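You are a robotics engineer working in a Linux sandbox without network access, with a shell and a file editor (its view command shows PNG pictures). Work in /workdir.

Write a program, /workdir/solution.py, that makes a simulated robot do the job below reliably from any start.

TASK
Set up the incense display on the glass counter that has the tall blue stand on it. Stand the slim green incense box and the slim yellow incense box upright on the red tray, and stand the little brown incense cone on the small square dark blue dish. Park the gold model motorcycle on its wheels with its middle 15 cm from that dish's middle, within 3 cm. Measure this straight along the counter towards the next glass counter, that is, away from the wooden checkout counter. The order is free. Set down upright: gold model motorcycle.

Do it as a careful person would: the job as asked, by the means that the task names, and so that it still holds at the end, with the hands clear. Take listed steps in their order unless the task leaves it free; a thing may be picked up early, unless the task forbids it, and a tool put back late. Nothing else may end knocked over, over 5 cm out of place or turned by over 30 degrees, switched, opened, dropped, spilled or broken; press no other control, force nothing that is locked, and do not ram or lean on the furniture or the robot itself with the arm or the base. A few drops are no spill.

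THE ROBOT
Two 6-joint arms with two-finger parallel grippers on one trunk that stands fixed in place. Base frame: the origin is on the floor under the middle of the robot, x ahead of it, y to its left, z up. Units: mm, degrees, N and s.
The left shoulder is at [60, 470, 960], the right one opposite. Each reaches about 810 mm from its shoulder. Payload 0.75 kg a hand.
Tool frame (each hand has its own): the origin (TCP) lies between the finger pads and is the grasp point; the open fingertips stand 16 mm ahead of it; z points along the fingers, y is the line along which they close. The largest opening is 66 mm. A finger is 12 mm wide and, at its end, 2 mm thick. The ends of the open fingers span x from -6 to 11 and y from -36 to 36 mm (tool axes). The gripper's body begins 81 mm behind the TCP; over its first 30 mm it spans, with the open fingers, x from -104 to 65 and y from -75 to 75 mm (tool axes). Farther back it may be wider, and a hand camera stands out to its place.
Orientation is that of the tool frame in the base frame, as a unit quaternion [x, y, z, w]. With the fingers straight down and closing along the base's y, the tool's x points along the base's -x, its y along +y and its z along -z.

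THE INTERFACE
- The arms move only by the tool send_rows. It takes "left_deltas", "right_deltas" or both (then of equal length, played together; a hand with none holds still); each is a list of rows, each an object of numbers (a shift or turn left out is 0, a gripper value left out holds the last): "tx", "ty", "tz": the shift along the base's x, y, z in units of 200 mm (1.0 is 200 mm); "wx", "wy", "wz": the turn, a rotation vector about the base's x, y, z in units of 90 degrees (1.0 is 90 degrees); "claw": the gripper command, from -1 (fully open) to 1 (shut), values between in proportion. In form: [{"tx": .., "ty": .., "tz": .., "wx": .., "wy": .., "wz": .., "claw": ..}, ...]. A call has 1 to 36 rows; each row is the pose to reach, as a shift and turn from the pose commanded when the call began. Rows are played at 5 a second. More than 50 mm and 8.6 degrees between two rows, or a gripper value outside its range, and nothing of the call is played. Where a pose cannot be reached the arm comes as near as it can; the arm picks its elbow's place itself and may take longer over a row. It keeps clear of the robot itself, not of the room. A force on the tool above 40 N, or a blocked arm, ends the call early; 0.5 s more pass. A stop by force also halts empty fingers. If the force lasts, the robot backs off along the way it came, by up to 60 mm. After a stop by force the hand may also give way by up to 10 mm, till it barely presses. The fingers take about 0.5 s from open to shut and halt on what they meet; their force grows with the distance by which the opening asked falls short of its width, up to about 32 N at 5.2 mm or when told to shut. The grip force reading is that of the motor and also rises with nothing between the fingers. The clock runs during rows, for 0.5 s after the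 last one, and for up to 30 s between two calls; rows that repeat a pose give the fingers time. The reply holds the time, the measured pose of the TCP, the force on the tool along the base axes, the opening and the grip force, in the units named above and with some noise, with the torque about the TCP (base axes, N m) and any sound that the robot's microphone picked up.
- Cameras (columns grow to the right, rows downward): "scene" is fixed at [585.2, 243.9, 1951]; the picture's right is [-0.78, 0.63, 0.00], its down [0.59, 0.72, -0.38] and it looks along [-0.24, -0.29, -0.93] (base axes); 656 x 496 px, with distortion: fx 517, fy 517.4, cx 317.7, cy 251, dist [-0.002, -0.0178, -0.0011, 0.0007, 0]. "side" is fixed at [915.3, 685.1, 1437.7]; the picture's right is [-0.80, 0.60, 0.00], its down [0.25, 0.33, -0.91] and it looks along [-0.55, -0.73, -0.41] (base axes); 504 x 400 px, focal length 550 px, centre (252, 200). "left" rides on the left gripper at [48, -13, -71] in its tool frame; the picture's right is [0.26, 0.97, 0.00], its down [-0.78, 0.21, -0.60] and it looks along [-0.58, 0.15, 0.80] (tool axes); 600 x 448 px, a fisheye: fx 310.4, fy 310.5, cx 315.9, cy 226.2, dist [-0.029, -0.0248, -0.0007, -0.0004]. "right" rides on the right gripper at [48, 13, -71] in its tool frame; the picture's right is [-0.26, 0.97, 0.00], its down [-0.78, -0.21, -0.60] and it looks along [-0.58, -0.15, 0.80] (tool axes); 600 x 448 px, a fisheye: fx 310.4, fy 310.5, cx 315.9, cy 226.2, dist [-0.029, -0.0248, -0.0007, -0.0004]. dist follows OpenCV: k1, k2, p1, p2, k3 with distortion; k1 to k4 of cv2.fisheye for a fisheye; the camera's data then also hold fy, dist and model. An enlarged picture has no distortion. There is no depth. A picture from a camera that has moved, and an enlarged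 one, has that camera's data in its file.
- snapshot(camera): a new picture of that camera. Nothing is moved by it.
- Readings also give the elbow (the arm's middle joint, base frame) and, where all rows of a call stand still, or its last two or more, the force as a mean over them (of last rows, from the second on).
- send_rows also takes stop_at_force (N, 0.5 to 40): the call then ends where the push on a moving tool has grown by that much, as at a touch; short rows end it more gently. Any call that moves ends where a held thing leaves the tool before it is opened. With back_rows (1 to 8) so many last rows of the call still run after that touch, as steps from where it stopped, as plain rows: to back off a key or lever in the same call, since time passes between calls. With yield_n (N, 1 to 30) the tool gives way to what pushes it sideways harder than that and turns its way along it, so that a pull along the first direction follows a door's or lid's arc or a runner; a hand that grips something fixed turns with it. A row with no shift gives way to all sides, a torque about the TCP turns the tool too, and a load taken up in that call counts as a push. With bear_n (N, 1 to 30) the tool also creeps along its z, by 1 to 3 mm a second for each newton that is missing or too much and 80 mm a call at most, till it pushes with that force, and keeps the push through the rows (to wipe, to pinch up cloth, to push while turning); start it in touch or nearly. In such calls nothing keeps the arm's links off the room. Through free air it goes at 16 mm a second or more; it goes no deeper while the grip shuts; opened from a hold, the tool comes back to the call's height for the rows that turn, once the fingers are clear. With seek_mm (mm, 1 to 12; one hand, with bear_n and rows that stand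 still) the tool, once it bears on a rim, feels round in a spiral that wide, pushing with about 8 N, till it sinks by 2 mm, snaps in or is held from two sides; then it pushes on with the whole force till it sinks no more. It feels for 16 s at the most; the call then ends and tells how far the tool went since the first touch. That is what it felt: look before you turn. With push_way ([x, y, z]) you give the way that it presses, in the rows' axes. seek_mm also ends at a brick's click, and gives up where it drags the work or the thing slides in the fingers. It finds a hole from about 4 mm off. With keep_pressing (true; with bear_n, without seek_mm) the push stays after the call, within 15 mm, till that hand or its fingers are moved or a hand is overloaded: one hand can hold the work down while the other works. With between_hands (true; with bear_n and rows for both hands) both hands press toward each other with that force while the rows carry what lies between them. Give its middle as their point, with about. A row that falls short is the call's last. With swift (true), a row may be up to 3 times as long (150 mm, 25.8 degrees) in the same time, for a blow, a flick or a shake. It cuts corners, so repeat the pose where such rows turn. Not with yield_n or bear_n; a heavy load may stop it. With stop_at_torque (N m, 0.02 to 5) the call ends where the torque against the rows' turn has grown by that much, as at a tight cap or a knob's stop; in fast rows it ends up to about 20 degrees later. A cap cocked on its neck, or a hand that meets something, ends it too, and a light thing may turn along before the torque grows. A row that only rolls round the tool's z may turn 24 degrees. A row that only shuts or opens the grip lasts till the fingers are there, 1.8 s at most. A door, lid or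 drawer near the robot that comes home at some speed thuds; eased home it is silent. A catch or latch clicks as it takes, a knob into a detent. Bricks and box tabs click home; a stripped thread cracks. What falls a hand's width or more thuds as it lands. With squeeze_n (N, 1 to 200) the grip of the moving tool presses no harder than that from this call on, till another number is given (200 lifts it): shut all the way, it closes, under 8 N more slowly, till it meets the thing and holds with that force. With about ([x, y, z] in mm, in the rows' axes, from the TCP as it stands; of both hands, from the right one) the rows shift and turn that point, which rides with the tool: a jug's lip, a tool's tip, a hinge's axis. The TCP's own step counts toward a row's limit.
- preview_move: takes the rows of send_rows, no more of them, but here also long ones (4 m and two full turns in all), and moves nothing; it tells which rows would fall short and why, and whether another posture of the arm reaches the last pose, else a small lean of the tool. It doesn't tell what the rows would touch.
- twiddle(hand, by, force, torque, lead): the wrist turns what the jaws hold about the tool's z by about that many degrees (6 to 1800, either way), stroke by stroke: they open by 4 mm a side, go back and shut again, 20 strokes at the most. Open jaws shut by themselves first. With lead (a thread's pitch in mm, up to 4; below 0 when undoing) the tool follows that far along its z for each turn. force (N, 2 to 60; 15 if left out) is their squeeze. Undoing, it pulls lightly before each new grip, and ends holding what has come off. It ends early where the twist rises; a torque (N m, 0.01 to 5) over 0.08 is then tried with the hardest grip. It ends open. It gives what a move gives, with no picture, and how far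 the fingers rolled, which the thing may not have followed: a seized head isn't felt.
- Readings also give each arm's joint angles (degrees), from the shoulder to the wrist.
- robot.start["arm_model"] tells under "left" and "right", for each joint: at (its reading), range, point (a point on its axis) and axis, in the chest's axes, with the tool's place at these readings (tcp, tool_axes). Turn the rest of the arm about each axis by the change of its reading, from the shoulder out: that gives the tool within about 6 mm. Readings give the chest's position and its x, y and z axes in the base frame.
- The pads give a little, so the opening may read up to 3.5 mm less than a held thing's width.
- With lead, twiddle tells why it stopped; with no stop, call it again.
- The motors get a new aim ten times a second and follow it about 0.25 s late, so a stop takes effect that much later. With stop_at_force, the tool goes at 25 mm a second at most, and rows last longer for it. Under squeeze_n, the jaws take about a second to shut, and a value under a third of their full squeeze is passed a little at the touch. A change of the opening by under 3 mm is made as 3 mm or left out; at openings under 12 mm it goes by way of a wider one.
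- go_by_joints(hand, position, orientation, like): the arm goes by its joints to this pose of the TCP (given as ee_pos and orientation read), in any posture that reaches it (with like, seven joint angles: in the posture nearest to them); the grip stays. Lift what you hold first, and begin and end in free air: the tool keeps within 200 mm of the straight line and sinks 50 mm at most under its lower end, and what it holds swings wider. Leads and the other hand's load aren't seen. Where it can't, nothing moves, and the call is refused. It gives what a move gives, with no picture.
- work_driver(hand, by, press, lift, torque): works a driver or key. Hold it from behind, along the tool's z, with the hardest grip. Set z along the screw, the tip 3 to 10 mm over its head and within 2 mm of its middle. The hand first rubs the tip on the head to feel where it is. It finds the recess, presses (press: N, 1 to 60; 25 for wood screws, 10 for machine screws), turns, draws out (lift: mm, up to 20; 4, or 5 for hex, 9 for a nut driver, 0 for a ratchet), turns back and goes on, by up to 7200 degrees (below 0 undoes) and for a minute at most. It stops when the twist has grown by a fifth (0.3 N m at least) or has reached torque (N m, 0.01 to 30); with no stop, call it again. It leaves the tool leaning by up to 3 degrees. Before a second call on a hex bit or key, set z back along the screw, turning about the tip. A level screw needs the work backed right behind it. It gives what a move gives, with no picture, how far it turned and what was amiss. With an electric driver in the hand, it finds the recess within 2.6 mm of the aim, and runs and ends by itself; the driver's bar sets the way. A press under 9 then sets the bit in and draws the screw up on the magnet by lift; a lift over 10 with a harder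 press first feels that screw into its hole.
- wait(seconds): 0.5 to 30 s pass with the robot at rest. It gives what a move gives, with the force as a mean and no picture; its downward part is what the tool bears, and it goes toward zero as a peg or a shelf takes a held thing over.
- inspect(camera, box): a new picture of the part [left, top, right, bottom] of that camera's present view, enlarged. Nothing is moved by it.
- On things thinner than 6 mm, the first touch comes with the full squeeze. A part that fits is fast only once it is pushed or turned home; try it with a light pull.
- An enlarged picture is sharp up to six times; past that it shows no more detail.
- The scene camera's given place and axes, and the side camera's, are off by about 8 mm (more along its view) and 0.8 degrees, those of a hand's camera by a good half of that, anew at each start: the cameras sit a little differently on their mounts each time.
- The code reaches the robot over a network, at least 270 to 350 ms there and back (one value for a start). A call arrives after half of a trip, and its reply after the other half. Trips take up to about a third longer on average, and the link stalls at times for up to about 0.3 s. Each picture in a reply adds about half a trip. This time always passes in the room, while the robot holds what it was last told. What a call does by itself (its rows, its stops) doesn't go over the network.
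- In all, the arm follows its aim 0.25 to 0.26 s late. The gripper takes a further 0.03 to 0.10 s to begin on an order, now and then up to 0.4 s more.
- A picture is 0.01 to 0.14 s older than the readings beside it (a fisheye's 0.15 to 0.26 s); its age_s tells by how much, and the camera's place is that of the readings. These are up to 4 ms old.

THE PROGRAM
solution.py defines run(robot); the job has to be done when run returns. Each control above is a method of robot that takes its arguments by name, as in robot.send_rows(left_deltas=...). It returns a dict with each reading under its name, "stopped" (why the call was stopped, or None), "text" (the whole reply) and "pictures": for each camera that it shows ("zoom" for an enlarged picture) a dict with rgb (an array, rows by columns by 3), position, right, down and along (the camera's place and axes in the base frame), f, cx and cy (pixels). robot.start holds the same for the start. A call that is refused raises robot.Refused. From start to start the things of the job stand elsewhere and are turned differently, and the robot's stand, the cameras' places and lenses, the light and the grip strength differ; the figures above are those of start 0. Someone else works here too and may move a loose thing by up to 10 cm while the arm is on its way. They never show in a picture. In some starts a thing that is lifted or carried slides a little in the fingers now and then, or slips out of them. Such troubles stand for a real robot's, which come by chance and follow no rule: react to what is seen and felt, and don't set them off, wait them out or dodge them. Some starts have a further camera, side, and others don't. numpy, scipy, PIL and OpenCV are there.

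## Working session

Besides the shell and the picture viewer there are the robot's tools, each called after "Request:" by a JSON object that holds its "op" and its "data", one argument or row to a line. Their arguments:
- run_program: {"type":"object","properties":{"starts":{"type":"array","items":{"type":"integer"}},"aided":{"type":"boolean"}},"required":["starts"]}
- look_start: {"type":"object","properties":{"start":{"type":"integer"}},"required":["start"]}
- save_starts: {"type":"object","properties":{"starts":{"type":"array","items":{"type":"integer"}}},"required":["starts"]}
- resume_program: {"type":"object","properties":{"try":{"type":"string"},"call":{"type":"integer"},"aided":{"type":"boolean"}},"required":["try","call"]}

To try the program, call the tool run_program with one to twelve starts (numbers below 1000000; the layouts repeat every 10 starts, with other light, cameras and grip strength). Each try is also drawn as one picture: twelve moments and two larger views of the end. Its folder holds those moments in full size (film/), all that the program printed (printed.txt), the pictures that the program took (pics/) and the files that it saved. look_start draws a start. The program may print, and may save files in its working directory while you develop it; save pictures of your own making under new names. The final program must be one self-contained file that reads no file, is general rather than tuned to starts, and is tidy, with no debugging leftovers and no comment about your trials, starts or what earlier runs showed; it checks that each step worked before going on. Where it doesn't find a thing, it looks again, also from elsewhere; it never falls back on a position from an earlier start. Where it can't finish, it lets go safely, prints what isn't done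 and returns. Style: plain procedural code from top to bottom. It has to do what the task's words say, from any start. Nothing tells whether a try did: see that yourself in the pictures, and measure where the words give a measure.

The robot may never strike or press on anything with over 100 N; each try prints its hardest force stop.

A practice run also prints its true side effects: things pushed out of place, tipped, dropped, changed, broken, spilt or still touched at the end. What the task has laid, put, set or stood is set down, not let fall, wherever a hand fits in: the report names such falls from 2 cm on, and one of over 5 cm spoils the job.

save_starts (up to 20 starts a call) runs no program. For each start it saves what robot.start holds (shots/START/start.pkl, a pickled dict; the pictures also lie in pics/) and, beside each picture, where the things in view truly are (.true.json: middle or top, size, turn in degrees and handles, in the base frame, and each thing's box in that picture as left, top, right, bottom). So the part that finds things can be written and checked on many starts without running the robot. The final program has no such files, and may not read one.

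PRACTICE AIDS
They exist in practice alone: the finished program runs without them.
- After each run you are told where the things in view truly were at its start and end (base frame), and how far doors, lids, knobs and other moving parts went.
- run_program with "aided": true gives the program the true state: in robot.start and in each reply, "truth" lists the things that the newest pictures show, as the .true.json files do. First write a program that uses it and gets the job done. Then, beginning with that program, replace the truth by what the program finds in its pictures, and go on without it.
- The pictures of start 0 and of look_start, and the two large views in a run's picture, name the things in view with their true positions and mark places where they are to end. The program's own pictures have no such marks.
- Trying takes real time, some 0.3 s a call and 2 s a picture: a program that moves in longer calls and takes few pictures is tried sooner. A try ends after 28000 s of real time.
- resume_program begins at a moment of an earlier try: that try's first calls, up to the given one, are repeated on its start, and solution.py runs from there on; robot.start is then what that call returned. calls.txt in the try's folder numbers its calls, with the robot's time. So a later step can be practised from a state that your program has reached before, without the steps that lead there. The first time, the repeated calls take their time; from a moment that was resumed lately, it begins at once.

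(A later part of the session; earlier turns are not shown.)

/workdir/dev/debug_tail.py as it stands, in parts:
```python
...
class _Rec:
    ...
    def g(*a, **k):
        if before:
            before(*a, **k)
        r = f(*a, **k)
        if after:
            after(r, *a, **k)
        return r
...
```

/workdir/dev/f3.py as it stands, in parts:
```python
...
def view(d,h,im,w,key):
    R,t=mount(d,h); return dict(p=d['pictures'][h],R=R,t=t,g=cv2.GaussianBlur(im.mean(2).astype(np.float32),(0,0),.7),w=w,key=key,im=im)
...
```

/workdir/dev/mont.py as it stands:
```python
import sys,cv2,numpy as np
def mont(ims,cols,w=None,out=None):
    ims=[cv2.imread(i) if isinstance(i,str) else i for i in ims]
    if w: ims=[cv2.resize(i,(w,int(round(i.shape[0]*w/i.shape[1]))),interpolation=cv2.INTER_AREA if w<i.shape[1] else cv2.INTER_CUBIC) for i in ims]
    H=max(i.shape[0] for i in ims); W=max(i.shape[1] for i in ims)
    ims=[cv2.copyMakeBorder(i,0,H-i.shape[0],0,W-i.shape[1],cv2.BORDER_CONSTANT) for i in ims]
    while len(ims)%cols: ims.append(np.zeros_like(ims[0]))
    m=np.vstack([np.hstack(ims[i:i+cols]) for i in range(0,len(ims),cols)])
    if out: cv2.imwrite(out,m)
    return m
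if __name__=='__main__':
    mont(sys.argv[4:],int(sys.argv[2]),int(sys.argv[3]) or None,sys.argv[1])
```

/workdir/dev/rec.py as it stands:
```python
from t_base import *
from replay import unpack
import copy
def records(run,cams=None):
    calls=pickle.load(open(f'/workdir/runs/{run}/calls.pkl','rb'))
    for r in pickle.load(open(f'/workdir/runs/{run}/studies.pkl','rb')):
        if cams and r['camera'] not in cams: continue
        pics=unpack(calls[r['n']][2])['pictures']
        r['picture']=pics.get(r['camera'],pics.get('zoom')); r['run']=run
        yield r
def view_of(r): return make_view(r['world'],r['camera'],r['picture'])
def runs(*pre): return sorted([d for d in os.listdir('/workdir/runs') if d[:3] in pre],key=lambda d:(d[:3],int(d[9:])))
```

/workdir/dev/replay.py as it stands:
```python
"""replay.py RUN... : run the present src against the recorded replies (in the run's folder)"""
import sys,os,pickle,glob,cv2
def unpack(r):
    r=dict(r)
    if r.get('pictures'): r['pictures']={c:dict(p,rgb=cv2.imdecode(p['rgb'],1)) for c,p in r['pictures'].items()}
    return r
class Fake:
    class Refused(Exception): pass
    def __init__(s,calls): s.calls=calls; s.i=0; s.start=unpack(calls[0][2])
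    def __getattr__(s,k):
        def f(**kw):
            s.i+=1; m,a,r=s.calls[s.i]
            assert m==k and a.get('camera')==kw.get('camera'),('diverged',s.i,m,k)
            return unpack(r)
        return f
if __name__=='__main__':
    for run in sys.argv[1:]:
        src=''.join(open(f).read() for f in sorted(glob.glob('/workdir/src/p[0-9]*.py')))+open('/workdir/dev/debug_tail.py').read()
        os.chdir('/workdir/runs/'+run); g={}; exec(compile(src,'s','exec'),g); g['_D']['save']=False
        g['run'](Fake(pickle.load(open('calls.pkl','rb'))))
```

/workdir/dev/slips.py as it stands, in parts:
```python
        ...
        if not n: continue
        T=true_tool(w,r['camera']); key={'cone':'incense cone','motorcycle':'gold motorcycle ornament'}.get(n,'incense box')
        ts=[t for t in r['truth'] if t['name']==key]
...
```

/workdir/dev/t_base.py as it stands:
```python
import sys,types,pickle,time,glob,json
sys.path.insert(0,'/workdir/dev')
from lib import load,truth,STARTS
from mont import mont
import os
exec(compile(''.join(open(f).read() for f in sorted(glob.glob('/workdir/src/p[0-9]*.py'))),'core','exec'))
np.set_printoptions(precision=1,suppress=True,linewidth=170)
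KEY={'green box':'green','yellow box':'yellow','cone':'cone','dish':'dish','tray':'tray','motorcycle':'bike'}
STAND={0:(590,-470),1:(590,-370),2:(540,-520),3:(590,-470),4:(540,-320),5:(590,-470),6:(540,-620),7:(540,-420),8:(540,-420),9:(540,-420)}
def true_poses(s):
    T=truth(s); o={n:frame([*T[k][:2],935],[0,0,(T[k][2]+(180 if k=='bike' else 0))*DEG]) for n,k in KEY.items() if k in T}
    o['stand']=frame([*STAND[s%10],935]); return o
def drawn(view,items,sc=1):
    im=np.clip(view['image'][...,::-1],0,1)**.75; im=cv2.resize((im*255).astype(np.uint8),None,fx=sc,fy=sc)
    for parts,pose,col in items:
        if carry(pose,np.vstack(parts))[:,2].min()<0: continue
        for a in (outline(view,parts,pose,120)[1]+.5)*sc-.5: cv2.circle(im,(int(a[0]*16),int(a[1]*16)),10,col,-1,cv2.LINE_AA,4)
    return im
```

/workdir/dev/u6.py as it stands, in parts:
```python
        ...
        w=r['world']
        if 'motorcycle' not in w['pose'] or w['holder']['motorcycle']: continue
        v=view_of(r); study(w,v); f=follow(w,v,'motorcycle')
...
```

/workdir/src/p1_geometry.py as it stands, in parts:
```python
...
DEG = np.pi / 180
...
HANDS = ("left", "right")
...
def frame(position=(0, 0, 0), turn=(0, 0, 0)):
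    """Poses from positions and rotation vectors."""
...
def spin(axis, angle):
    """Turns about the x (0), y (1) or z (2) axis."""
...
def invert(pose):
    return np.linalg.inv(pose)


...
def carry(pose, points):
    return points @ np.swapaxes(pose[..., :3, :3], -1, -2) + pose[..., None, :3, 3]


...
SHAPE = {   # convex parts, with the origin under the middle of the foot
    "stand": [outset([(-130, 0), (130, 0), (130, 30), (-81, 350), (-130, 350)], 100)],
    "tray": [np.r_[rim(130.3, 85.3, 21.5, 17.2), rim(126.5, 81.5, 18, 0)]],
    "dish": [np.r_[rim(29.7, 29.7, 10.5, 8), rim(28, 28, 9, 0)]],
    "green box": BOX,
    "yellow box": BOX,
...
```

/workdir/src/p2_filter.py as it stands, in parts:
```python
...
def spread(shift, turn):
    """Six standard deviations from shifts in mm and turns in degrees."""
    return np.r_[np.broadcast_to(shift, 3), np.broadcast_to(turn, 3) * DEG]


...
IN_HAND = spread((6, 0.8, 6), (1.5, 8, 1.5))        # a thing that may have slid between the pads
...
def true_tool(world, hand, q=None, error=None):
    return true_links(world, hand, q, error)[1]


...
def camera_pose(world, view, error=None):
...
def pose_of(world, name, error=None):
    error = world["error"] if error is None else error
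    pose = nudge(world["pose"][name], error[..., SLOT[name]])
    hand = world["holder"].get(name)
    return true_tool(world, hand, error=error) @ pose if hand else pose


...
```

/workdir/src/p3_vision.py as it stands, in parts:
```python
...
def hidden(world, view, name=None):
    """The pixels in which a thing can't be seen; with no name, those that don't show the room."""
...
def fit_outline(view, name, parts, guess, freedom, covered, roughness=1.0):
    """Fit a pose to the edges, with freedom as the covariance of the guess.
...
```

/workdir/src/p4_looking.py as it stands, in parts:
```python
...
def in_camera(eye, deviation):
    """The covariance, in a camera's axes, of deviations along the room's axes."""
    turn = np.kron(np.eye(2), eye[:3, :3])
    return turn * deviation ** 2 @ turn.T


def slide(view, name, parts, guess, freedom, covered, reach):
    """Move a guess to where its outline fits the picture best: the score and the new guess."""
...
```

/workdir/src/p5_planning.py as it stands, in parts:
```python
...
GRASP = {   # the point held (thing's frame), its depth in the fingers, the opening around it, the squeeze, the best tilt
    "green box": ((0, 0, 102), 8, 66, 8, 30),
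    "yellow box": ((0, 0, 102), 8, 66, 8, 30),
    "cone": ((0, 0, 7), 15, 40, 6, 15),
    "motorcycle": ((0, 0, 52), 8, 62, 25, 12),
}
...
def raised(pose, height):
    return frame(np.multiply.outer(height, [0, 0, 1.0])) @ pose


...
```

```bash
cd /workdir && python3 dev/mont.py v/a.png 3 600 runs/010_start14/o054_right.jpg runs/010_start14/o058_right.jpg runs/010_start14/o060_right.jpg runs/010_start15/o028_right.jpg runs/010_start15/o032_right.jpg runs/010_start15/o034_right.jpg; ls runs/010_start15/o0[23]*
```

```text
runs/010_start15/o020_scene.jpg
runs/010_start15/o022_right.jpg
runs/010_start15/o023_scene.jpg
runs/010_start15/o025_right.jpg
runs/010_start15/o026_scene.jpg
runs/010_start15/o028_right.jpg
runs/010_start15/o032_right.jpg
runs/010_start15/o034_right.jpg
runs/010_start15/o035_scene.jpg
runs/010_start15/o037_right.jpg
runs/010_start15/o038_scene.jpg
```

View /workdir/v/a.png

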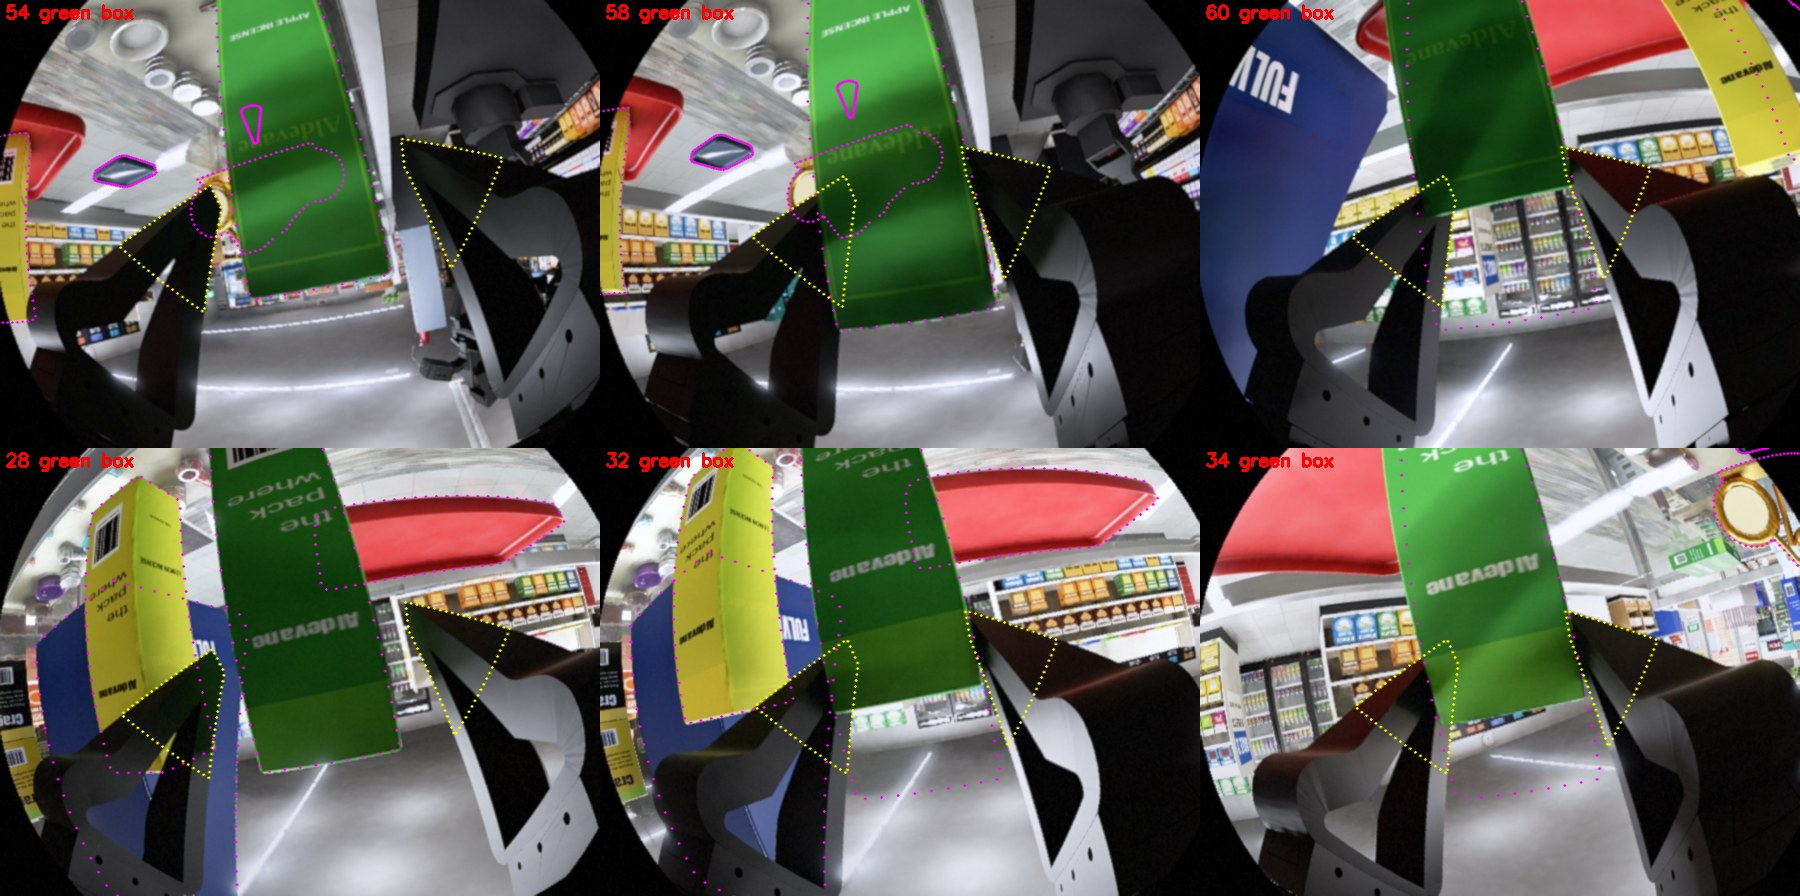

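```bash
cd /workdir && cp -r src src_v2 && cat > dev/w1.py <<'EOF'
from rec import *
def look_in_hand(world, view, name, dbg=False):
    hand = world["holder"][name]
    tool, eye, pose = true_tool(world, hand), invert(camera_pose(world, view)), pose_of(world, name)
    pads = tool @ frame((5.5, 0, GRASP[name][1]))
    covered = hidden(world, view, name)
    freedom = in_camera(eye @ tool, IN_HAND) + np.diag(spread(0.7, 0.4) ** 2)
    scale = 0.5 if name == "cone" else 1
    guesses = [eye @ pads @ spin(1, swing) @ invert(pads) @ raised(pose, -drop)
               for drop in np.arange(0, 49, 6) * scale for swing in np.arange(-32, 33, 8) * DEG]
    reach = 6 * scale * view["focal"][0] / np.linalg.norm((eye @ pads)[:3, 3])
    tried = sorted((slide(view, name, SHAPE[name], guess, freedom, covered, reach) for guess in guesses), key=lambda g: -g[0])
    fits = [fit_outline(view, name, SHAPE[name], guess, freedom, covered, 0.6) for guess in [eye @ pose] + [g for _, g in tried[:3]]]
    return fits, [s for s,_ in tried[:3]], eye
if __name__=='__main__':
  rng=np.random.default_rng(0)
  for run in runs(*sys.argv[2:]):
    for r in records(run,HANDS):
        w=r['world']; n=next((n for n,h in w['holder'].items() if h==r['camera']),None)
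        if not n or sys.argv[1] not in n: continue
        key={'cone':'incense cone','motorcycle':'gold motorcycle ornament'}.get(n,'incense box')
        T=true_tool(w,r['camera']); ts=[t for t in r['truth'] if t['name']==key]
        if not ts: continue
        t=min(ts,key=lambda t:np.linalg.norm(T[:3,3]-t['centre']))
        v=view_of(r); t0=time.time()
        fits,sc,eye=look_in_hand(w,v,n); h={'cone':16,'motorcycle':45}.get(n,70)
        out=[]
        for f in fits:
            P=invert(eye)@f['pose']; c=carry(P,np.array([[0,0,h]]))[0]-t['centre']
            out.append('m%.2f v%.2f z%3.0f xy%2.0f t%2.0f |'%(f['match'],f['visible'],c[2],np.hypot(*c[:2]),np.degrees(np.arccos(min(1,P[2,2])))))
        print(run[2:].replace('_start','_'),r['n'],n[:3],'T%2d'%t['tilt'],*out,'%.1fs'%(time.time()-t0))
EOF
cd dev && python3 w1.py box 010 | cut -c1-170
```

```text
0_1 32 yel T 0 m0.95 v0.47 z  0 xy 3 t 0 | m0.95 v0.47 z  0 xy 3 t 0 | m0.95 v0.46 z  1 xy 3 t 1 | m0.97 v0.44 z  0 xy 3 t 1 | 0.1s
0_1 34 yel T 0 m1.00 v0.47 z -2 xy 2 t 1 | m1.00 v0.48 z -2 xy 2 t 1 | m1.00 v0.47 z -2 xy 2 t 1 | m1.00 v0.46 z -3 xy 3 t 3 | 0.1s
0_1 37 yel T 0 m1.00 v0.46 z -1 xy 3 t 1 | m1.00 v0.47 z -1 xy 3 t 0 | m1.00 v0.46 z -1 xy 3 t 1 | m1.00 v0.46 z -2 xy 3 t 3 | 0.1s
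0_1 57 gre T 1 m0.93 v0.57 z -9 xy 3 t 1 | m0.93 v0.57 z -9 xy 3 t 1 | m0.93 v0.56 z -9 xy 3 t 1 | m0.91 v0.58 z -9 xy 3 t 1 | 0.1s
0_1 59 gre T 0 m0.98 v0.57 z  0 xy 3 t 0 | m0.98 v0.57 z  0 xy 3 t 0 | m0.91 v0.57 z -0 xy 3 t 1 | m0.71 v0.68 z-33 xy 2 t 1 | 0.1s
0_1 62 gre T 0 m1.00 v0.57 z  1 xy 3 t 0 | m1.00 v0.57 z  1 xy 3 t 0 | m1.00 v0.57 z  1 xy 3 t 0 | m1.00 v0.57 z  1 xy 3 t 1 | 0.1s
0_6 39 yel T 0 m0.97 v0.46 z  0 xy 2 t 1 | m0.97 v0.46 z  0 xy 2 t 1 | m0.97 v0.46 z  0 xy 1 t 0 | m0.97 v0.46 z  0 xy 2 t 1 | 0.1s
0_6 41 yel T 1 m0.78 v0.46 z -1 xy 1 t 1 | m0.79 v0.47 z -1 xy 1 t 1 | m0.76 v0.47 z -1 xy 1 t 1 | m0.78 v0.46 z -1 xy 1 t 1 | 0.1s
0_6 44 yel T 0 m0.68 v0.46 z -0 xy 1 t 1 | m0.69 v0.44 z -0 xy 1 t 1 | m0.29 v0.78 z 22 xy10 t 3 | m0.27 v0.77 z 21 xy10 t 5 | 0.1s
0_6 72 gre T 0 m0.93 v0.57 z -0 xy 2 t 0 | m0.93 v0.57 z -0 xy 2 t 0 | m0.93 v0.57 z -0 xy 2 t 1 | m0.96 v0.57 z -0 xy 2 t 1 | 0.1s
0_6 74 gre T 1 m0.91 v0.58 z -0 xy 2 t 1 | m0.91 v0.58 z -0 xy 2 t 1 | m0.96 v0.58 z -0 xy 2 t 1 | m0.89 v0.58 z -0 xy 2 t 1 | 0.1s
0_6 77 gre T 0 m0.87 v0.58 z  2 xy 4 t 0 | m0.87 v0.58 z  2 xy 4 t 0 | m0.87 v0.58 z  2 xy 4 t 0 | m0.87 v0.58 z  2 xy 3 t 0 | 0.1s
0_12 41 gre T 0 m0.94 v0.40 z  0 xy 2 t 1 | m0.94 v0.41 z  0 xy 2 t 1 | m0.94 v0.38 z  0 xy 2 t 0 | m0.91 v0.41 z  0 xy 2 t 0 | 0.1s
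0_12 43 gre T 0 m0.97 v0.40 z  3 xy 4 t 1 | m1.00 v0.41 z  3 xy 4 t 3 | m0.97 v0.41 z  3 xy 4 t 1 | m0.78 v0.40 z  4 xy 4 t 7 | 0.1s
0_12 48 gre T 0 m1.00 v0.41 z  3 xy 4 t 0 | m1.00 v0.41 z  2 xy 4 t 2 | m1.00 v0.41 z  3 xy 4 t 0 | m0.97 v0.41 z  3 xy 4 t 0 | 0.1s
0_12 76 yel T 0 m0.97 v0.49 z -5 xy 2 t 0 | m0.76 v0.57 z-17 xy 2 t 0 | m0.78 v0.57 z-17 xy 2 t 0 | m0.78 v0.57 z-17 xy 2 t 0 | 0.1s
0_12 78 yel T 1 m1.00 v0.48 z  2 xy 3 t 1 | m1.00 v0.47 z  2 xy 3 t 1 | m1.00 v0.48 z  2 xy 3 t 1 | m1.00 v0.48 z  2 xy 3 t 1 | 0.1s
0_12 82 yel T 0 m1.00 v0.47 z  2 xy 2 t 0 | m1.00 v0.47 z  2 xy 2 t 0 | m1.00 v0.48 z  2 xy 2 t 0 | m1.00 v0.46 z  2 xy 2 t 1 | 0.1s
0_14 32 yel T 1 m1.00 v0.43 z  0 xy 3 t 1 | m1.00 v0.43 z  0 xy 3 t 2 | m1.00 v0.43 z  0 xy 3 t 1 | m1.00 v0.43 z  0 xy 3 t 0 | 0.1s
0_14 34 yel T 2 m0.97 v0.43 z  2 xy 5 t 1 | m0.97 v0.43 z  2 xy 5 t 1 | m0.97 v0.43 z  2 xy 5 t 1 | m0.97 v0.43 z  2 xy 5 t 1 | 0.1s
0_14 38 yel T 1 m0.81 v0.44 z  2 xy 2 t 1 | m0.81 v0.44 z  2 xy 2 t 4 | m0.83 v0.44 z  2 xy 2 t 1 | m0.75 v0.44 z  2 xy 2 t 4 | 0.1s
0_14 58 gre T 1 m1.00 v0.44 z -1 xy 3 t 1 | m1.00 v0.44 z -1 xy 3 t 1 | m1.00 v0.44 z -0 xy 3 t 1 | m1.00 v0.43 z -1 xy 3 t 1 | 0.1s
0_14 60 gre T19 m0.36 v0.44 z 33 xy18 t 1 | m1.00 v0.48 z  1 xy 7 t14 | m0.78 v0.46 z  1 xy11 t10 | m1.00 v0.47 z  1 xy 4 t19 | 0.1s
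0_14 65 gre T26 m0.37 v0.43 z 32 xy23 t 3 | m0.94 v0.44 z -1 xy 5 t22 | m0.89 v0.46 z -1 xy 7 t20 | m1.00 v0.43 z -0 xy 3 t25 | 0.1s
0_15 32 gre T 0 m0.68 v0.47 z 24 xy 3 t 1 | m1.00 v0.52 z  0 xy 2 t 2 | m1.00 v0.52 z -0 xy 2 t 1 | m1.00 v0.53 z -0 xy 2 t 1 | 0.1s
0_15 34 gre T12 m0.67 v0.44 z 24 xy 2 t10 | m1.00 v0.47 z -1 xy 3 t11 | m1.00 v0.46 z -1 xy 4 t13 | m0.97 v0.46 z -1 xy 3 t10 | 0.1s
0_15 37 gre T 6 m0.66 v0.43 z 27 xy 3 t 2 | m1.00 v0.46 z  1 xy 3 t 2 | m1.00 v0.43 z  1 xy 3 t 5 | m1.00 v0.46 z  1 xy 3 t 2 | 0.1s
0_15 40 gre T10 m0.57 v0.43 z 27 xy 3 t 6 | m0.91 v0.43 z  0 xy 4 t 9 | m0.97 v0.42 z -0 xy 4 t 6 | m0.94 v0.42 z  0 xy 4 t 9 | 0.1s
0_17 32 yel T 1 m1.00 v0.41 z -1 xy 6 t 1 | m1.00 v0.42 z -1 xy 6 t 2 | m1.00 v0.41 z -1 xy 6 t 2 | m0.49 v0.46 z  2 xy 9 t14 | 0.1s
0_17 34 yel T 1 m1.00 v0.41 z  2 xy 8 t 1 | m0.62 v0.42 z 10 xy 8 t 2 | m1.00 v0.41 z  2 xy 8 t 2 | m1.00 v0.41 z  2 xy 8 t 1 | 0.1s
0_17 38 yel T 1 m0.97 v0.42 z  1 xy 4 t 0 | m0.94 v0.42 z  1 xy 5 t 1 | m0.97 v0.44 z  1 xy 4 t 1 | m0.70 v0.62 z-50 xy 4 t 1 | 0.1s
0_17 58 gre T 0 m0.70 v0.49 z  0 xy 4 t 1 | m0.95 v0.51 z -3 xy 4 t 1 | m0.58 v0.64 z -5 xy 6 t16 | m0.95 v0.51 z -4 xy 4 t 1 | 0.1s
0_17 60 gre T 1 m0.85 v0.51 z -0 xy 5 t 1 | m0.83 v0.52 z -0 xy 5 t 2 | m0.88 v0.51 z -0 xy 5 t 2 | m0.85 v0.51 z -0 xy 5 t 1 | 0.1s
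0_17 64 gre T 0 m0.88 v0.51 z -1 xy 4 t 0 | m0.52 v0.62 z -2 xy11 t13 | m0.88 v0.52 z -1 xy 4 t 1 | m0.88 v0.51 z -1 xy 4 t 0 | 0.1s
0_18 32 gre T 1 m0.97 v0.46 z  1 xy 1 t 0 | m1.00 v0.46 z  1 xy 1 t 1 | m0.97 v0.46 z  1 xy 1 t 0 | m1.00 v0.44 z  1 xy 1 t 1 | 0.1s
0_18 34 gre T 0 m1.00 v0.44 z  2 xy 2 t 1 | m1.00 v0.46 z  2 xy 2 t 1 | m1.00 v0.44 z  2 xy 2 t 1 | m1.00 v0.46 z  2 xy 2 t 2 | 0.1s
0_18 37 gre T 1 m1.00 v0.44 z -0 xy 2 t 1 | m1.00 v0.46 z  0 xy 2 t 1 | m1.00 v0.46 z  0 xy 2 t 2 | m1.00 v0.46 z -0 xy 2 t 0 | 0.1s
0_18 57 yel T 0 m0.74 v0.53 z -0 xy 2 t 0 | m0.79 v0.65 z-40 xy 2 t 0 | m0.73 v0.64 z-42 xy 2 t 0 | m0.79 v0.64 z-39 xy 2 t 0 | 0.1s
0_18 59 yel T 0 m0.79 v0.52 z -5 xy 2 t 0 | m0.85 v0.51 z -0 xy 2 t 1 | m0.52 v0.62 z -2 xy 6 t15 | m0.52 v0.59 z -2 xy 6 t14 | 0.1s
0_18 62 yel T 0 m0.83 v0.52 z  1 xy 1 t 0 | m0.50 v0.62 z -0 xy 5 t15 | m0.81 v0.53 z  1 xy 1 t 1 | m0.55 v0.60 z -1 xy 6 t14 | 0.1s
0_19 32 gre T 0 m1.00 v0.43 z -0 xy 3 t 0 | m0.97 v0.43 z -0 xy 3 t 1 | m1.00 v0.42 z -0 xy 3 t 1 | m0.65 v0.42 z  8 xy 3 t 3 | 0.1s
0_19 34 gre T 1 m1.00 v0.43 z  0 xy 2 t 1 | m1.00 v0.43 z  0 xy 2 t 3 | m1.00 v0.43 z  0 xy 2 t 2 | m1.00 v0.43 z  0 xy 2 t 1 | 0.1s
0_19 39 gre T 0 m0.79 v0.41 z  0 xy 2 t 1 | m0.73 v0.41 z  1 xy 4 t 6 | m0.76 v0.41 z  0 xy 3 t 2 | m0.61 v0.41 z  2 xy 4 t 9 | 0.1s
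0_19 61 yel T 1 m0.87 v0.38 z  1 xy 3 t 0 | m0.91 v0.41 z  0 xy 3 t 2 | m0.88 v0.40 z  1 xy 3 t 1 | m0.87 v0.38 z  1 xy 3 t 0 | 0.1s
0_19 63 yel T 1 m0.97 v0.40 z  1 xy 4 t 1 | m0.97 v0.40 z  1 xy 4 t 0 | m0.91 v0.41 z  1 xy 5 t 3 | m0.91 v0.40 z  1 xy 4 t 4 | 0.1s
0_19 68 yel T 0 m1.00 v0.38 z  0 xy 3 t 1 | m0.94 v0.38 z  0 xy 3 t 1 | m0.88 v0.42 z  1 xy 3 t 3 | m0.94 v0.41 z -0 xy 3 t 2 | 0.1s
```

```bash
cd /workdir/dev && python3 w1.py motor 010 009 | cut -c1-170; python3 w1.py cone 010 | cut -c1-170
```

```text
9_2 124 mot T 1 m0.60 v0.54 z  1 xy10 t 2 | m0.54 v0.52 z  0 xy 6 t 1 | m0.62 v0.53 z  2 xy10 t 3 | m0.53 v0.53 z  2 xy 5 t 1 | 0.3s
9_2 126 mot T 1 m0.53 v0.52 z  8 xy 9 t 5 | m0.59 v0.53 z -1 xy 3 t 7 | m0.60 v0.52 z -1 xy 3 t 8 | m0.58 v0.54 z  4 xy 3 t 1 | 0.3s
9_2 129 mot T 2 m0.58 v0.53 z  6 xy10 t 3 | m0.58 v0.55 z  4 xy 4 t 1 | m0.60 v0.54 z  5 xy 4 t 1 | m0.57 v0.52 z  6 xy 8 t 2 | 0.2s
9_3 157 mot T 1 m0.73 v0.53 z  1 xy 4 t 2 | m0.73 v0.53 z  1 xy 4 t 2 | m0.67 v0.52 z -0 xy 2 t 1 | m0.62 v0.50 z -3 xy 5 t 5 | 0.3s
9_3 159 mot T 0 m0.74 v0.52 z  1 xy 4 t 1 | m0.67 v0.53 z -1 xy 1 t 1 | m0.74 v0.52 z  1 xy 4 t 1 | m0.63 v0.50 z -4 xy 2 t 5 | 0.3s
9_3 162 mot T 1 m0.70 v0.53 z  2 xy 3 t 1 | m0.69 v0.54 z  2 xy 3 t 1 | m0.69 v0.54 z  2 xy 3 t 1 | m0.67 v0.50 z -2 xy 1 t 4 | 0.2s
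9_4 109 mot T 1 m0.72 v0.57 z  1 xy 2 t 3 | m0.74 v0.54 z  0 xy 2 t 6 | m0.74 v0.57 z -2 xy 1 t 3 | m0.74 v0.57 z  1 xy 1 t 2 | 0.3s
9_4 111 mot T 5 m0.80 v0.57 z -1 xy 1 t 0 | m0.82 v0.56 z -1 xy 1 t 0 | m0.78 v0.56 z -2 xy 2 t 4 | m0.78 v0.53 z  0 xy 1 t 8 | 0.3s
9_4 114 mot T 1 m0.75 v0.55 z  2 xy 1 t 1 | m0.84 v0.57 z -2 xy 1 t 5 | m0.78 v0.55 z -1 xy 3 t 6 | m0.74 v0.53 z  1 xy 1 t 0 | 0.3s
9_5 129 mot T 0 m0.54 v0.58 z -3 xy 1 t 2 | m0.51 v0.70 z-23 xy 4 t11 | m0.59 v0.54 z -9 xy 7 t12 | m0.49 v0.72 z-23 xy 6 t10 | 0.3s
9_5 132 mot T 2 m0.66 v0.57 z -1 xy 3 t 6 | m0.49 v0.81 z-28 xy 8 t10 | m0.53 v0.52 z  2 xy10 t22 | m0.59 v0.55 z  9 xy13 t 9 | 0.3s
9_5 135 mot T 0 m0.62 v0.59 z  1 xy 3 t 4 | m0.57 v0.57 z  3 xy 8 t 5 | m0.49 v0.80 z-27 xy 9 t11 | m0.46 v0.53 z  3 xy 8 t22 | 0.3s
9_7 99 mot T 1 m0.73 v0.54 z  0 xy 5 t 1 | m0.71 v0.54 z -1 xy 5 t 1 | m0.72 v0.55 z -1 xy 5 t 1 | m0.77 v0.53 z -2 xy 5 t 6 | 0.2s
9_7 101 mot T 1 m0.70 v0.55 z -0 xy 6 t 0 | m0.72 v0.56 z -1 xy 6 t 0 | m0.76 v0.52 z -2 xy 6 t 5 | m0.74 v0.55 z -1 xy 7 t 0 | 0.2s
9_7 105 mot T 1 m0.67 v0.56 z -0 xy 5 t 1 | m0.67 v0.56 z -0 xy 5 t 1 | m0.76 v0.57 z -2 xy 6 t 7 | m0.77 v0.56 z -2 xy 6 t 7 | 0.3s
9_8 107 mot T 1 m0.76 v0.56 z  0 xy 1 t 1 | m0.79 v0.54 z  1 xy 2 t 2 | m0.76 v0.57 z  0 xy 1 t 1 | m0.85 v0.55 z  0 xy 1 t 4 | 0.2s
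9_8 109 mot T 3 m0.83 v0.55 z -0 xy 2 t 2 | m0.78 v0.56 z -0 xy 1 t 3 | m0.76 v0.58 z -1 xy 5 t 5 | m0.79 v0.56 z -4 xy 0 t 4 | 0.2s
9_8 112 mot T 1 m0.81 v0.55 z  1 xy 1 t 1 | m0.83 v0.54 z  2 xy 1 t 3 | m0.81 v0.54 z  2 xy 2 t 4 | m0.81 v0.56 z  1 xy 1 t 2 | 0.2s
9_9 106 mot T 1 m0.81 v0.56 z  2 xy 3 t 1 | m0.85 v0.55 z -2 xy 6 t 4 | m0.81 v0.56 z  1 xy 3 t 1 | m0.81 v0.56 z  1 xy 3 t 1 | 0.2s
9_9 108 mot T 1 m0.75 v0.56 z  0 xy 5 t 0 | m0.75 v0.57 z  0 xy 5 t 1 | m0.79 v0.57 z -3 xy 7 t 3 | m0.77 v0.57 z -0 xy 4 t 0 | 0.2s
9_9 111 mot T 3 m0.75 v0.58 z  3 xy 5 t 2 | m0.81 v0.57 z  3 xy 6 t 5 | m0.78 v0.56 z  3 xy 3 t 7 | m0.75 v0.58 z  3 xy 5 t 2 | 0.2s
0_1 133 mot T 1 m0.78 v0.55 z  1 xy 1 t 4 | m0.81 v0.55 z  1 xy 1 t 3 | m0.76 v0.53 z  1 xy 4 t 6 | m0.75 v0.53 z  1 xy 4 t 6 | 0.2s
0_1 135 mot T 0 m0.78 v0.53 z  1 xy 5 t 1 | m0.82 v0.53 z  1 xy 5 t 1 | m0.82 v0.54 z  1 xy 5 t 4 | m0.80 v0.53 z  1 xy 4 t 1 | 0.2s
0_1 138 mot T 1 m0.84 v0.54 z  1 xy 3 t 3 | m0.84 v0.54 z  1 xy 3 t 2 | m0.88 v0.54 z  1 xy 3 t 2 | m0.75 v0.55 z  1 xy 5 t 6 | 0.2s
0_6 142 mot T 0 m0.37 v0.45 z  0 xy 2 t 1 | m0.56 v0.47 z-10 xy 1 t 6 | m0.53 v0.50 z -5 xy 6 t 1 | m0.60 v0.47 z -9 xy 2 t 6 | 0.2s
0_6 144 mot T 5 m0.50 v0.47 z -8 xy 2 t 1 | m0.57 v0.50 z-10 xy 2 t10 | m0.59 v0.47 z -6 xy 4 t 6 | m0.64 v0.51 z -6 xy 3 t16 | 0.2s
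0_6 148 mot T 6 m0.52 v0.47 z -8 xy 2 t 0 | m0.59 v0.47 z -6 xy 4 t 6 | m0.57 v0.51 z -7 xy 2 t16 | m0.57 v0.51 z-10 xy 2 t10 | 0.2s
0_12 146 mot T 1 m0.43 v0.54 z 18 xy 2 t 1 | m0.75 v0.60 z  1 xy 3 t 1 | m0.81 v0.61 z  0 xy 2 t 1 | m0.77 v0.61 z  0 xy 2 t 1 | 0.2s
0_12 148 mot T 0 m0.39 v0.53 z 17 xy 2 t 1 | m0.79 v0.60 z  0 xy 1 t 0 | m0.79 v0.61 z  1 xy 2 t 0 | m0.81 v0.60 z  0 xy 1 t 0 | 0.2s
0_12 155 mot T 0 m0.42 v0.53 z 17 xy 4 t 1 | m0.83 v0.58 z  0 xy 2 t 0 | m0.81 v0.58 z -0 xy 2 t 0 | m0.79 v0.58 z -0 xy 2 t 0 | 0.3s
0_14 141 mot T 0 m0.77 v0.55 z  2 xy 2 t 1 | m0.80 v0.57 z -2 xy 0 t 2 | m0.76 v0.57 z -2 xy 0 t 2 | m0.83 v0.55 z -1 xy 2 t 5 | 0.2s
0_14 143 mot T 1 m0.76 v0.55 z  2 xy 3 t 3 | m0.83 v0.53 z  2 xy 1 t 1 | m0.82 v0.55 z  1 xy 1 t 1 | m0.83 v0.55 z -2 xy 3 t 6 | 0.2s
0_14 147 mot T 1 m0.77 v0.55 z  2 xy 0 t 1 | m0.85 v0.55 z -0 xy 2 t 5 | m0.81 v0.55 z -1 xy 2 t 7 | m0.77 v0.55 z  2 xy 0 t 1 | 0.2s
0_15 104 mot T 1 m0.81 v0.56 z  2 xy 1 t 2 | m0.87 v0.57 z  2 xy 1 t 5 | m0.81 v0.56 z  2 xy 1 t 2 | m0.78 v0.57 z  1 xy 2 t 2 | 0.2s
0_15 106 mot T 0 m0.77 v0.57 z  2 xy 2 t 0 | m0.77 v0.59 z  1 xy 2 t 1 | m0.83 v0.54 z -2 xy 3 t 7 | m0.81 v0.55 z -2 xy 3 t 6 | 0.2s
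0_15 109 mot T 0 m0.81 v0.58 z  2 xy 1 t 0 | m0.81 v0.58 z  2 xy 1 t 0 | m0.81 v0.56 z -2 xy 3 t 6 | m0.83 v0.55 z -2 xy 3 t 7 | 0.2s
0_17 112 mot T 1 m0.73 v0.51 z -0 xy 3 t 2 | m0.75 v0.50 z  0 xy 3 t 2 | m0.72 v0.51 z -0 xy 3 t 2 | m0.71 v0.53 z -1 xy 2 t 4 | 0.2s
0_17 114 mot T 0 m0.67 v0.57 z -1 xy 4 t 0 | m0.64 v0.56 z -1 xy 4 t 0 | m0.78 v0.57 z -2 xy 5 t 2 | m0.76 v0.53 z -2 xy 6 t 6 | 0.2s
0_17 118 mot T 1 m0.78 v0.56 z -1 xy 5 t 0 | m0.78 v0.56 z -1 xy 5 t 0 | m0.73 v0.56 z  2 xy 4 t 1 | m0.69 v0.53 z -1 xy 6 t 6 | 0.2s
0_18 110 mot T 1 m0.76 v0.56 z  1 xy 1 t 1 | m0.76 v0.58 z  1 xy 0 t 1 | m0.80 v0.54 z -4 xy 2 t 7 | m0.78 v0.56 z  1 xy 1 t 1 | 0.2s
0_18 112 mot T 0 m0.79 v0.58 z -0 xy 0 t 1 | m0.79 v0.58 z -1 xy 1 t 0 | m0.85 v0.56 z -5 xy 2 t 8 | m0.82 v0.54 z -3 xy 2 t 4 | 0.2s
0_18 116 mot T 0 m0.79 v0.58 z  1 xy 1 t 0 | m0.79 v0.58 z  1 xy 1 t 1 | m0.84 v0.57 z -3 xy 2 t 8 | m0.81 v0.56 z -1 xy 2 t 7 | 0.2s
0_19 117 mot T 0 m0.82 v0.57 z  2 xy 4 t 2 | m0.82 v0.58 z  1 xy 4 t 3 | m0.78 v0.57 z  1 xy 4 t 1 | m0.80 v0.55 z  1 xy 6 t 6 | 0.2s
0_19 119 mot T 1 m0.79 v0.55 z -0 xy 6 t 1 | m0.78 v0.54 z  0 xy 6 t 0 | m0.78 v0.55 z  0 xy 6 t 5 | m0.82 v0.56 z  0 xy 3 t 4 | 0.2s
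0_19 123 mot T 1 m0.82 v0.57 z  1 xy 5 t 2 | m0.85 v0.54 z  1 xy 6 t 1 | m0.86 v0.55 z  2 xy 5 t 5 | m0.80 v0.55 z  2 xy 6 t 5 | 0.2s
0_1 107 con T 1 m0.37 v0.65 z -1 xy 3 t 1 | m0.43 v0.60 z-10 xy 3 t30 | m0.44 v0.59 z -8 xy 4 t31 | m0.44 v0.59 z -7 xy 6 t31 | 0.1s
0_1 109 con T 1 m0.22 v0.63 z  0 xy 2 t 1 | m0.24 v0.57 z -9 xy 3 t31 | m0.29 v0.56 z -6 xy 5 t30 | m0.35 v0.53 z  0 xy10 t30 | 0.1s
0_1 112 con T 0 m0.06 v0.64 z  2 xy 2 t 0 | m0.16 v0.75 z-10 xy 2 t28 | m0.16 v0.70 z -5 xy 3 t32 | m0.15 v0.73 z -8 xy 1 t30 | 0.1s
0_6 107 con T 0 m0.71 v0.69 z  1 xy 4 t 3 | m0.74 v0.65 z -1 xy 5 t19 | m0.60 v0.65 z -7 xy 4 t35 | m0.74 v0.67 z  2 xy 6 t 6 | 0.1s
0_6 109 con T 1 m0.78 v0.68 z  0 xy 3 t 1 | m0.69 v0.77 z-11 xy 3 t36 | m0.69 v0.63 z -4 xy 8 t36 | m0.69 v0.77 z-11 xy 3 t36 | 0.1s
0_6 113 con T 1 m0.75 v0.69 z -0 xy 3 t 1 | m0.46 v0.69 z -8 xy 4 t23 | m0.75 v0.69 z -0 xy 3 t 1 | m0.76 v0.68 z  1 xy 4 t 5 | 0.1s
0_12 112 con T 0 m0.84 v0.40 z  1 xy 2 t 3 | m1.00 v0.41 z -1 xy 3 t 4 | m1.00 v0.41 z  0 xy 2 t 7 | m0.85 v0.41 z  1 xy 2 t 3 | 0.1s
0_12 114 con T 1 m1.00 v0.41 z  1 xy 2 t 2 | m1.00 v0.41 z  2 xy 3 t 4 | m1.00 v0.41 z  1 xy 2 t 2 | m0.97 v0.41 z  2 xy 5 t16 | 0.1s
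0_12 117 con T 0 m1.00 v0.41 z  0 xy 1 t 0 | m1.00 v0.41 z  0 xy 1 t 0 | m1.00 v0.41 z  1 xy 1 t 2 | m0.85 v0.41 z  1 xy 5 t18 | 0.1s
0_14 100 con T 0 m0.65 v0.60 z  0 xy 2 t 0 | m0.52 v0.57 z -0 xy 5 t28 | m0.50 v0.57 z -3 xy 3 t28 | m0.67 v0.61 z -1 xy 4 t 5 | 0.1s
0_14 102 con T 1 m0.56 v0.62 z -1 xy 4 t 1 | m0.62 v0.75 z -9 xy 7 t24 | m0.61 v0.77 z -9 xy 6 t25 | m0.62 v0.74 z -6 xy 3 t27 | 0.1s
0_14 106 con T 1 m0.66 v0.62 z  1 xy 1 t 0 | m0.56 v0.77 z -8 xy 5 t25 | m0.45 v0.72 z -7 xy10 t33 | m0.56 v0.78 z -8 xy 5 t25 | 0.1s
0_15 76 con T 1 m0.81 v0.53 z  1 xy 1 t 1 | m0.78 v0.63 z -6 xy 2 t33 | m0.82 v0.60 z -5 xy 4 t36 | m0.87 v0.58 z -4 xy 4 t35 | 0.1s
0_15 79 con T 1 m0.91 v0.53 z  1 xy 2 t 3 | m0.95 v0.53 z  2 xy 3 t 7 | m0.98 v0.51 z  2 xy 3 t 9 | m0.62 v0.75 z-12 xy 5 t42 | 0.1s
0_15 83 con T 1 m0.88 v0.53 z  1 xy 1 t 2 | m0.88 v0.53 z  1 xy 1 t 2 | m0.90 v0.52 z  1 xy 1 t 2 | m0.93 v0.53 z  1 xy 2 t 5 | 0.1s
0_17 85 con T 0 m0.40 v0.70 z  2 xy 4 t 2 | m0.29 v0.68 z -2 xy 4 t30 | m0.40 v0.65 z  5 xy10 t20 | m0.36 v0.69 z  1 xy 3 t 3 | 0.1s
0_17 88 con T 0 m0.63 v0.70 z  1 xy 3 t 2 | m0.63 v0.70 z  0 xy 5 t 9 | m0.65 v0.70 z  0 xy 5 t14 | m0.52 v0.72 z -4 xy 8 t40 | 0.1s
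0_17 91 con T 1 m0.56 v0.70 z  1 xy 4 t 1 | m0.40 v0.77 z -4 xy10 t23 | m0.56 v0.70 z  1 xy 4 t 4 | m0.56 v0.70 z  0 xy 5 t 9 | 0.1s
0_18 83 con T 0 m0.93 v0.53 z  1 xy 1 t 2 | m0.93 v0.53 z  1 xy 1 t 2 | m0.93 v0.53 z  1 xy 1 t 2 | m0.66 v0.54 z -3 xy 4 t27 | 0.1s
0_18 85 con T 0 m0.98 v0.54 z -1 xy 0 t 2 | m0.98 v0.54 z -1 xy 0 t 2 | m0.95 v0.54 z  1 xy 1 t 3 | m0.98 v0.54 z -1 xy 0 t 1 | 0.1s
0_18 88 con T 1 m0.95 v0.53 z -0 xy 2 t 0 | m0.95 v0.53 z -0 xy 2 t 0 | m0.93 v0.53 z -0 xy 3 t 1 | m0.98 v0.52 z  1 xy 1 t 2 | 0.1s
0_19 90 con T 0 m0.67 v0.59 z -0 xy 2 t 1 | m0.67 v0.59 z -0 xy 2 t 1 | m0.67 v0.60 z -1 xy 1 t 5 | m0.63 v0.63 z -9 xy 8 t32 | 0.1s
0_19 92 con T 1 m0.50 v0.59 z -0 xy 4 t 1 | m0.48 v0.57 z -6 xy 6 t29 | m0.57 v0.57 z -1 xy 9 t24 | m0.53 v0.60 z -3 xy 6 t21 | 0.1s
0_19 95 con T 0 m0.44 v0.59 z  0 xy 4 t 1 | m0.50 v0.57 z  1 xy 9 t21 | m0.44 v0.59 z  0 xy 4 t 1 | m0.40 v0.53 z -2 xy 9 t31 | 0.1s
```

```bash
cd /workdir/dev && cat > w2.py <<'EOF'
from w1 import *
want=[a.split(':') for a in sys.argv[1:]]; ims=[]
for run,k in want:
    for r in records(run,HANDS):
        if r['n']!=int(k): continue
        w=r['world']; n=next((n for n,h in w['holder'].items() if h==r['camera']),None); v=view_of(r)
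        fits,sc,eye=look_in_hand(w,v,n)
        im=drawn(v,[(SHAPE[n],fits[0]['pose'],(255,0,255)),(SHAPE[n],fits[1]['pose'],(255,255,0))])
        m=cv2.merge([hidden(w,v,n)*120,v['mask'][n]*200,v['mask'][n]*200]).astype(np.uint8)
        ims.append(np.vstack([im,m]))
cv2.imwrite('/workdir/v/a.png',np.hstack(ims))
EOF
python3 w2.py 010_start1:57 010_start12:76 010_start18:57 010_start6:44
```

```text
(no output)
```

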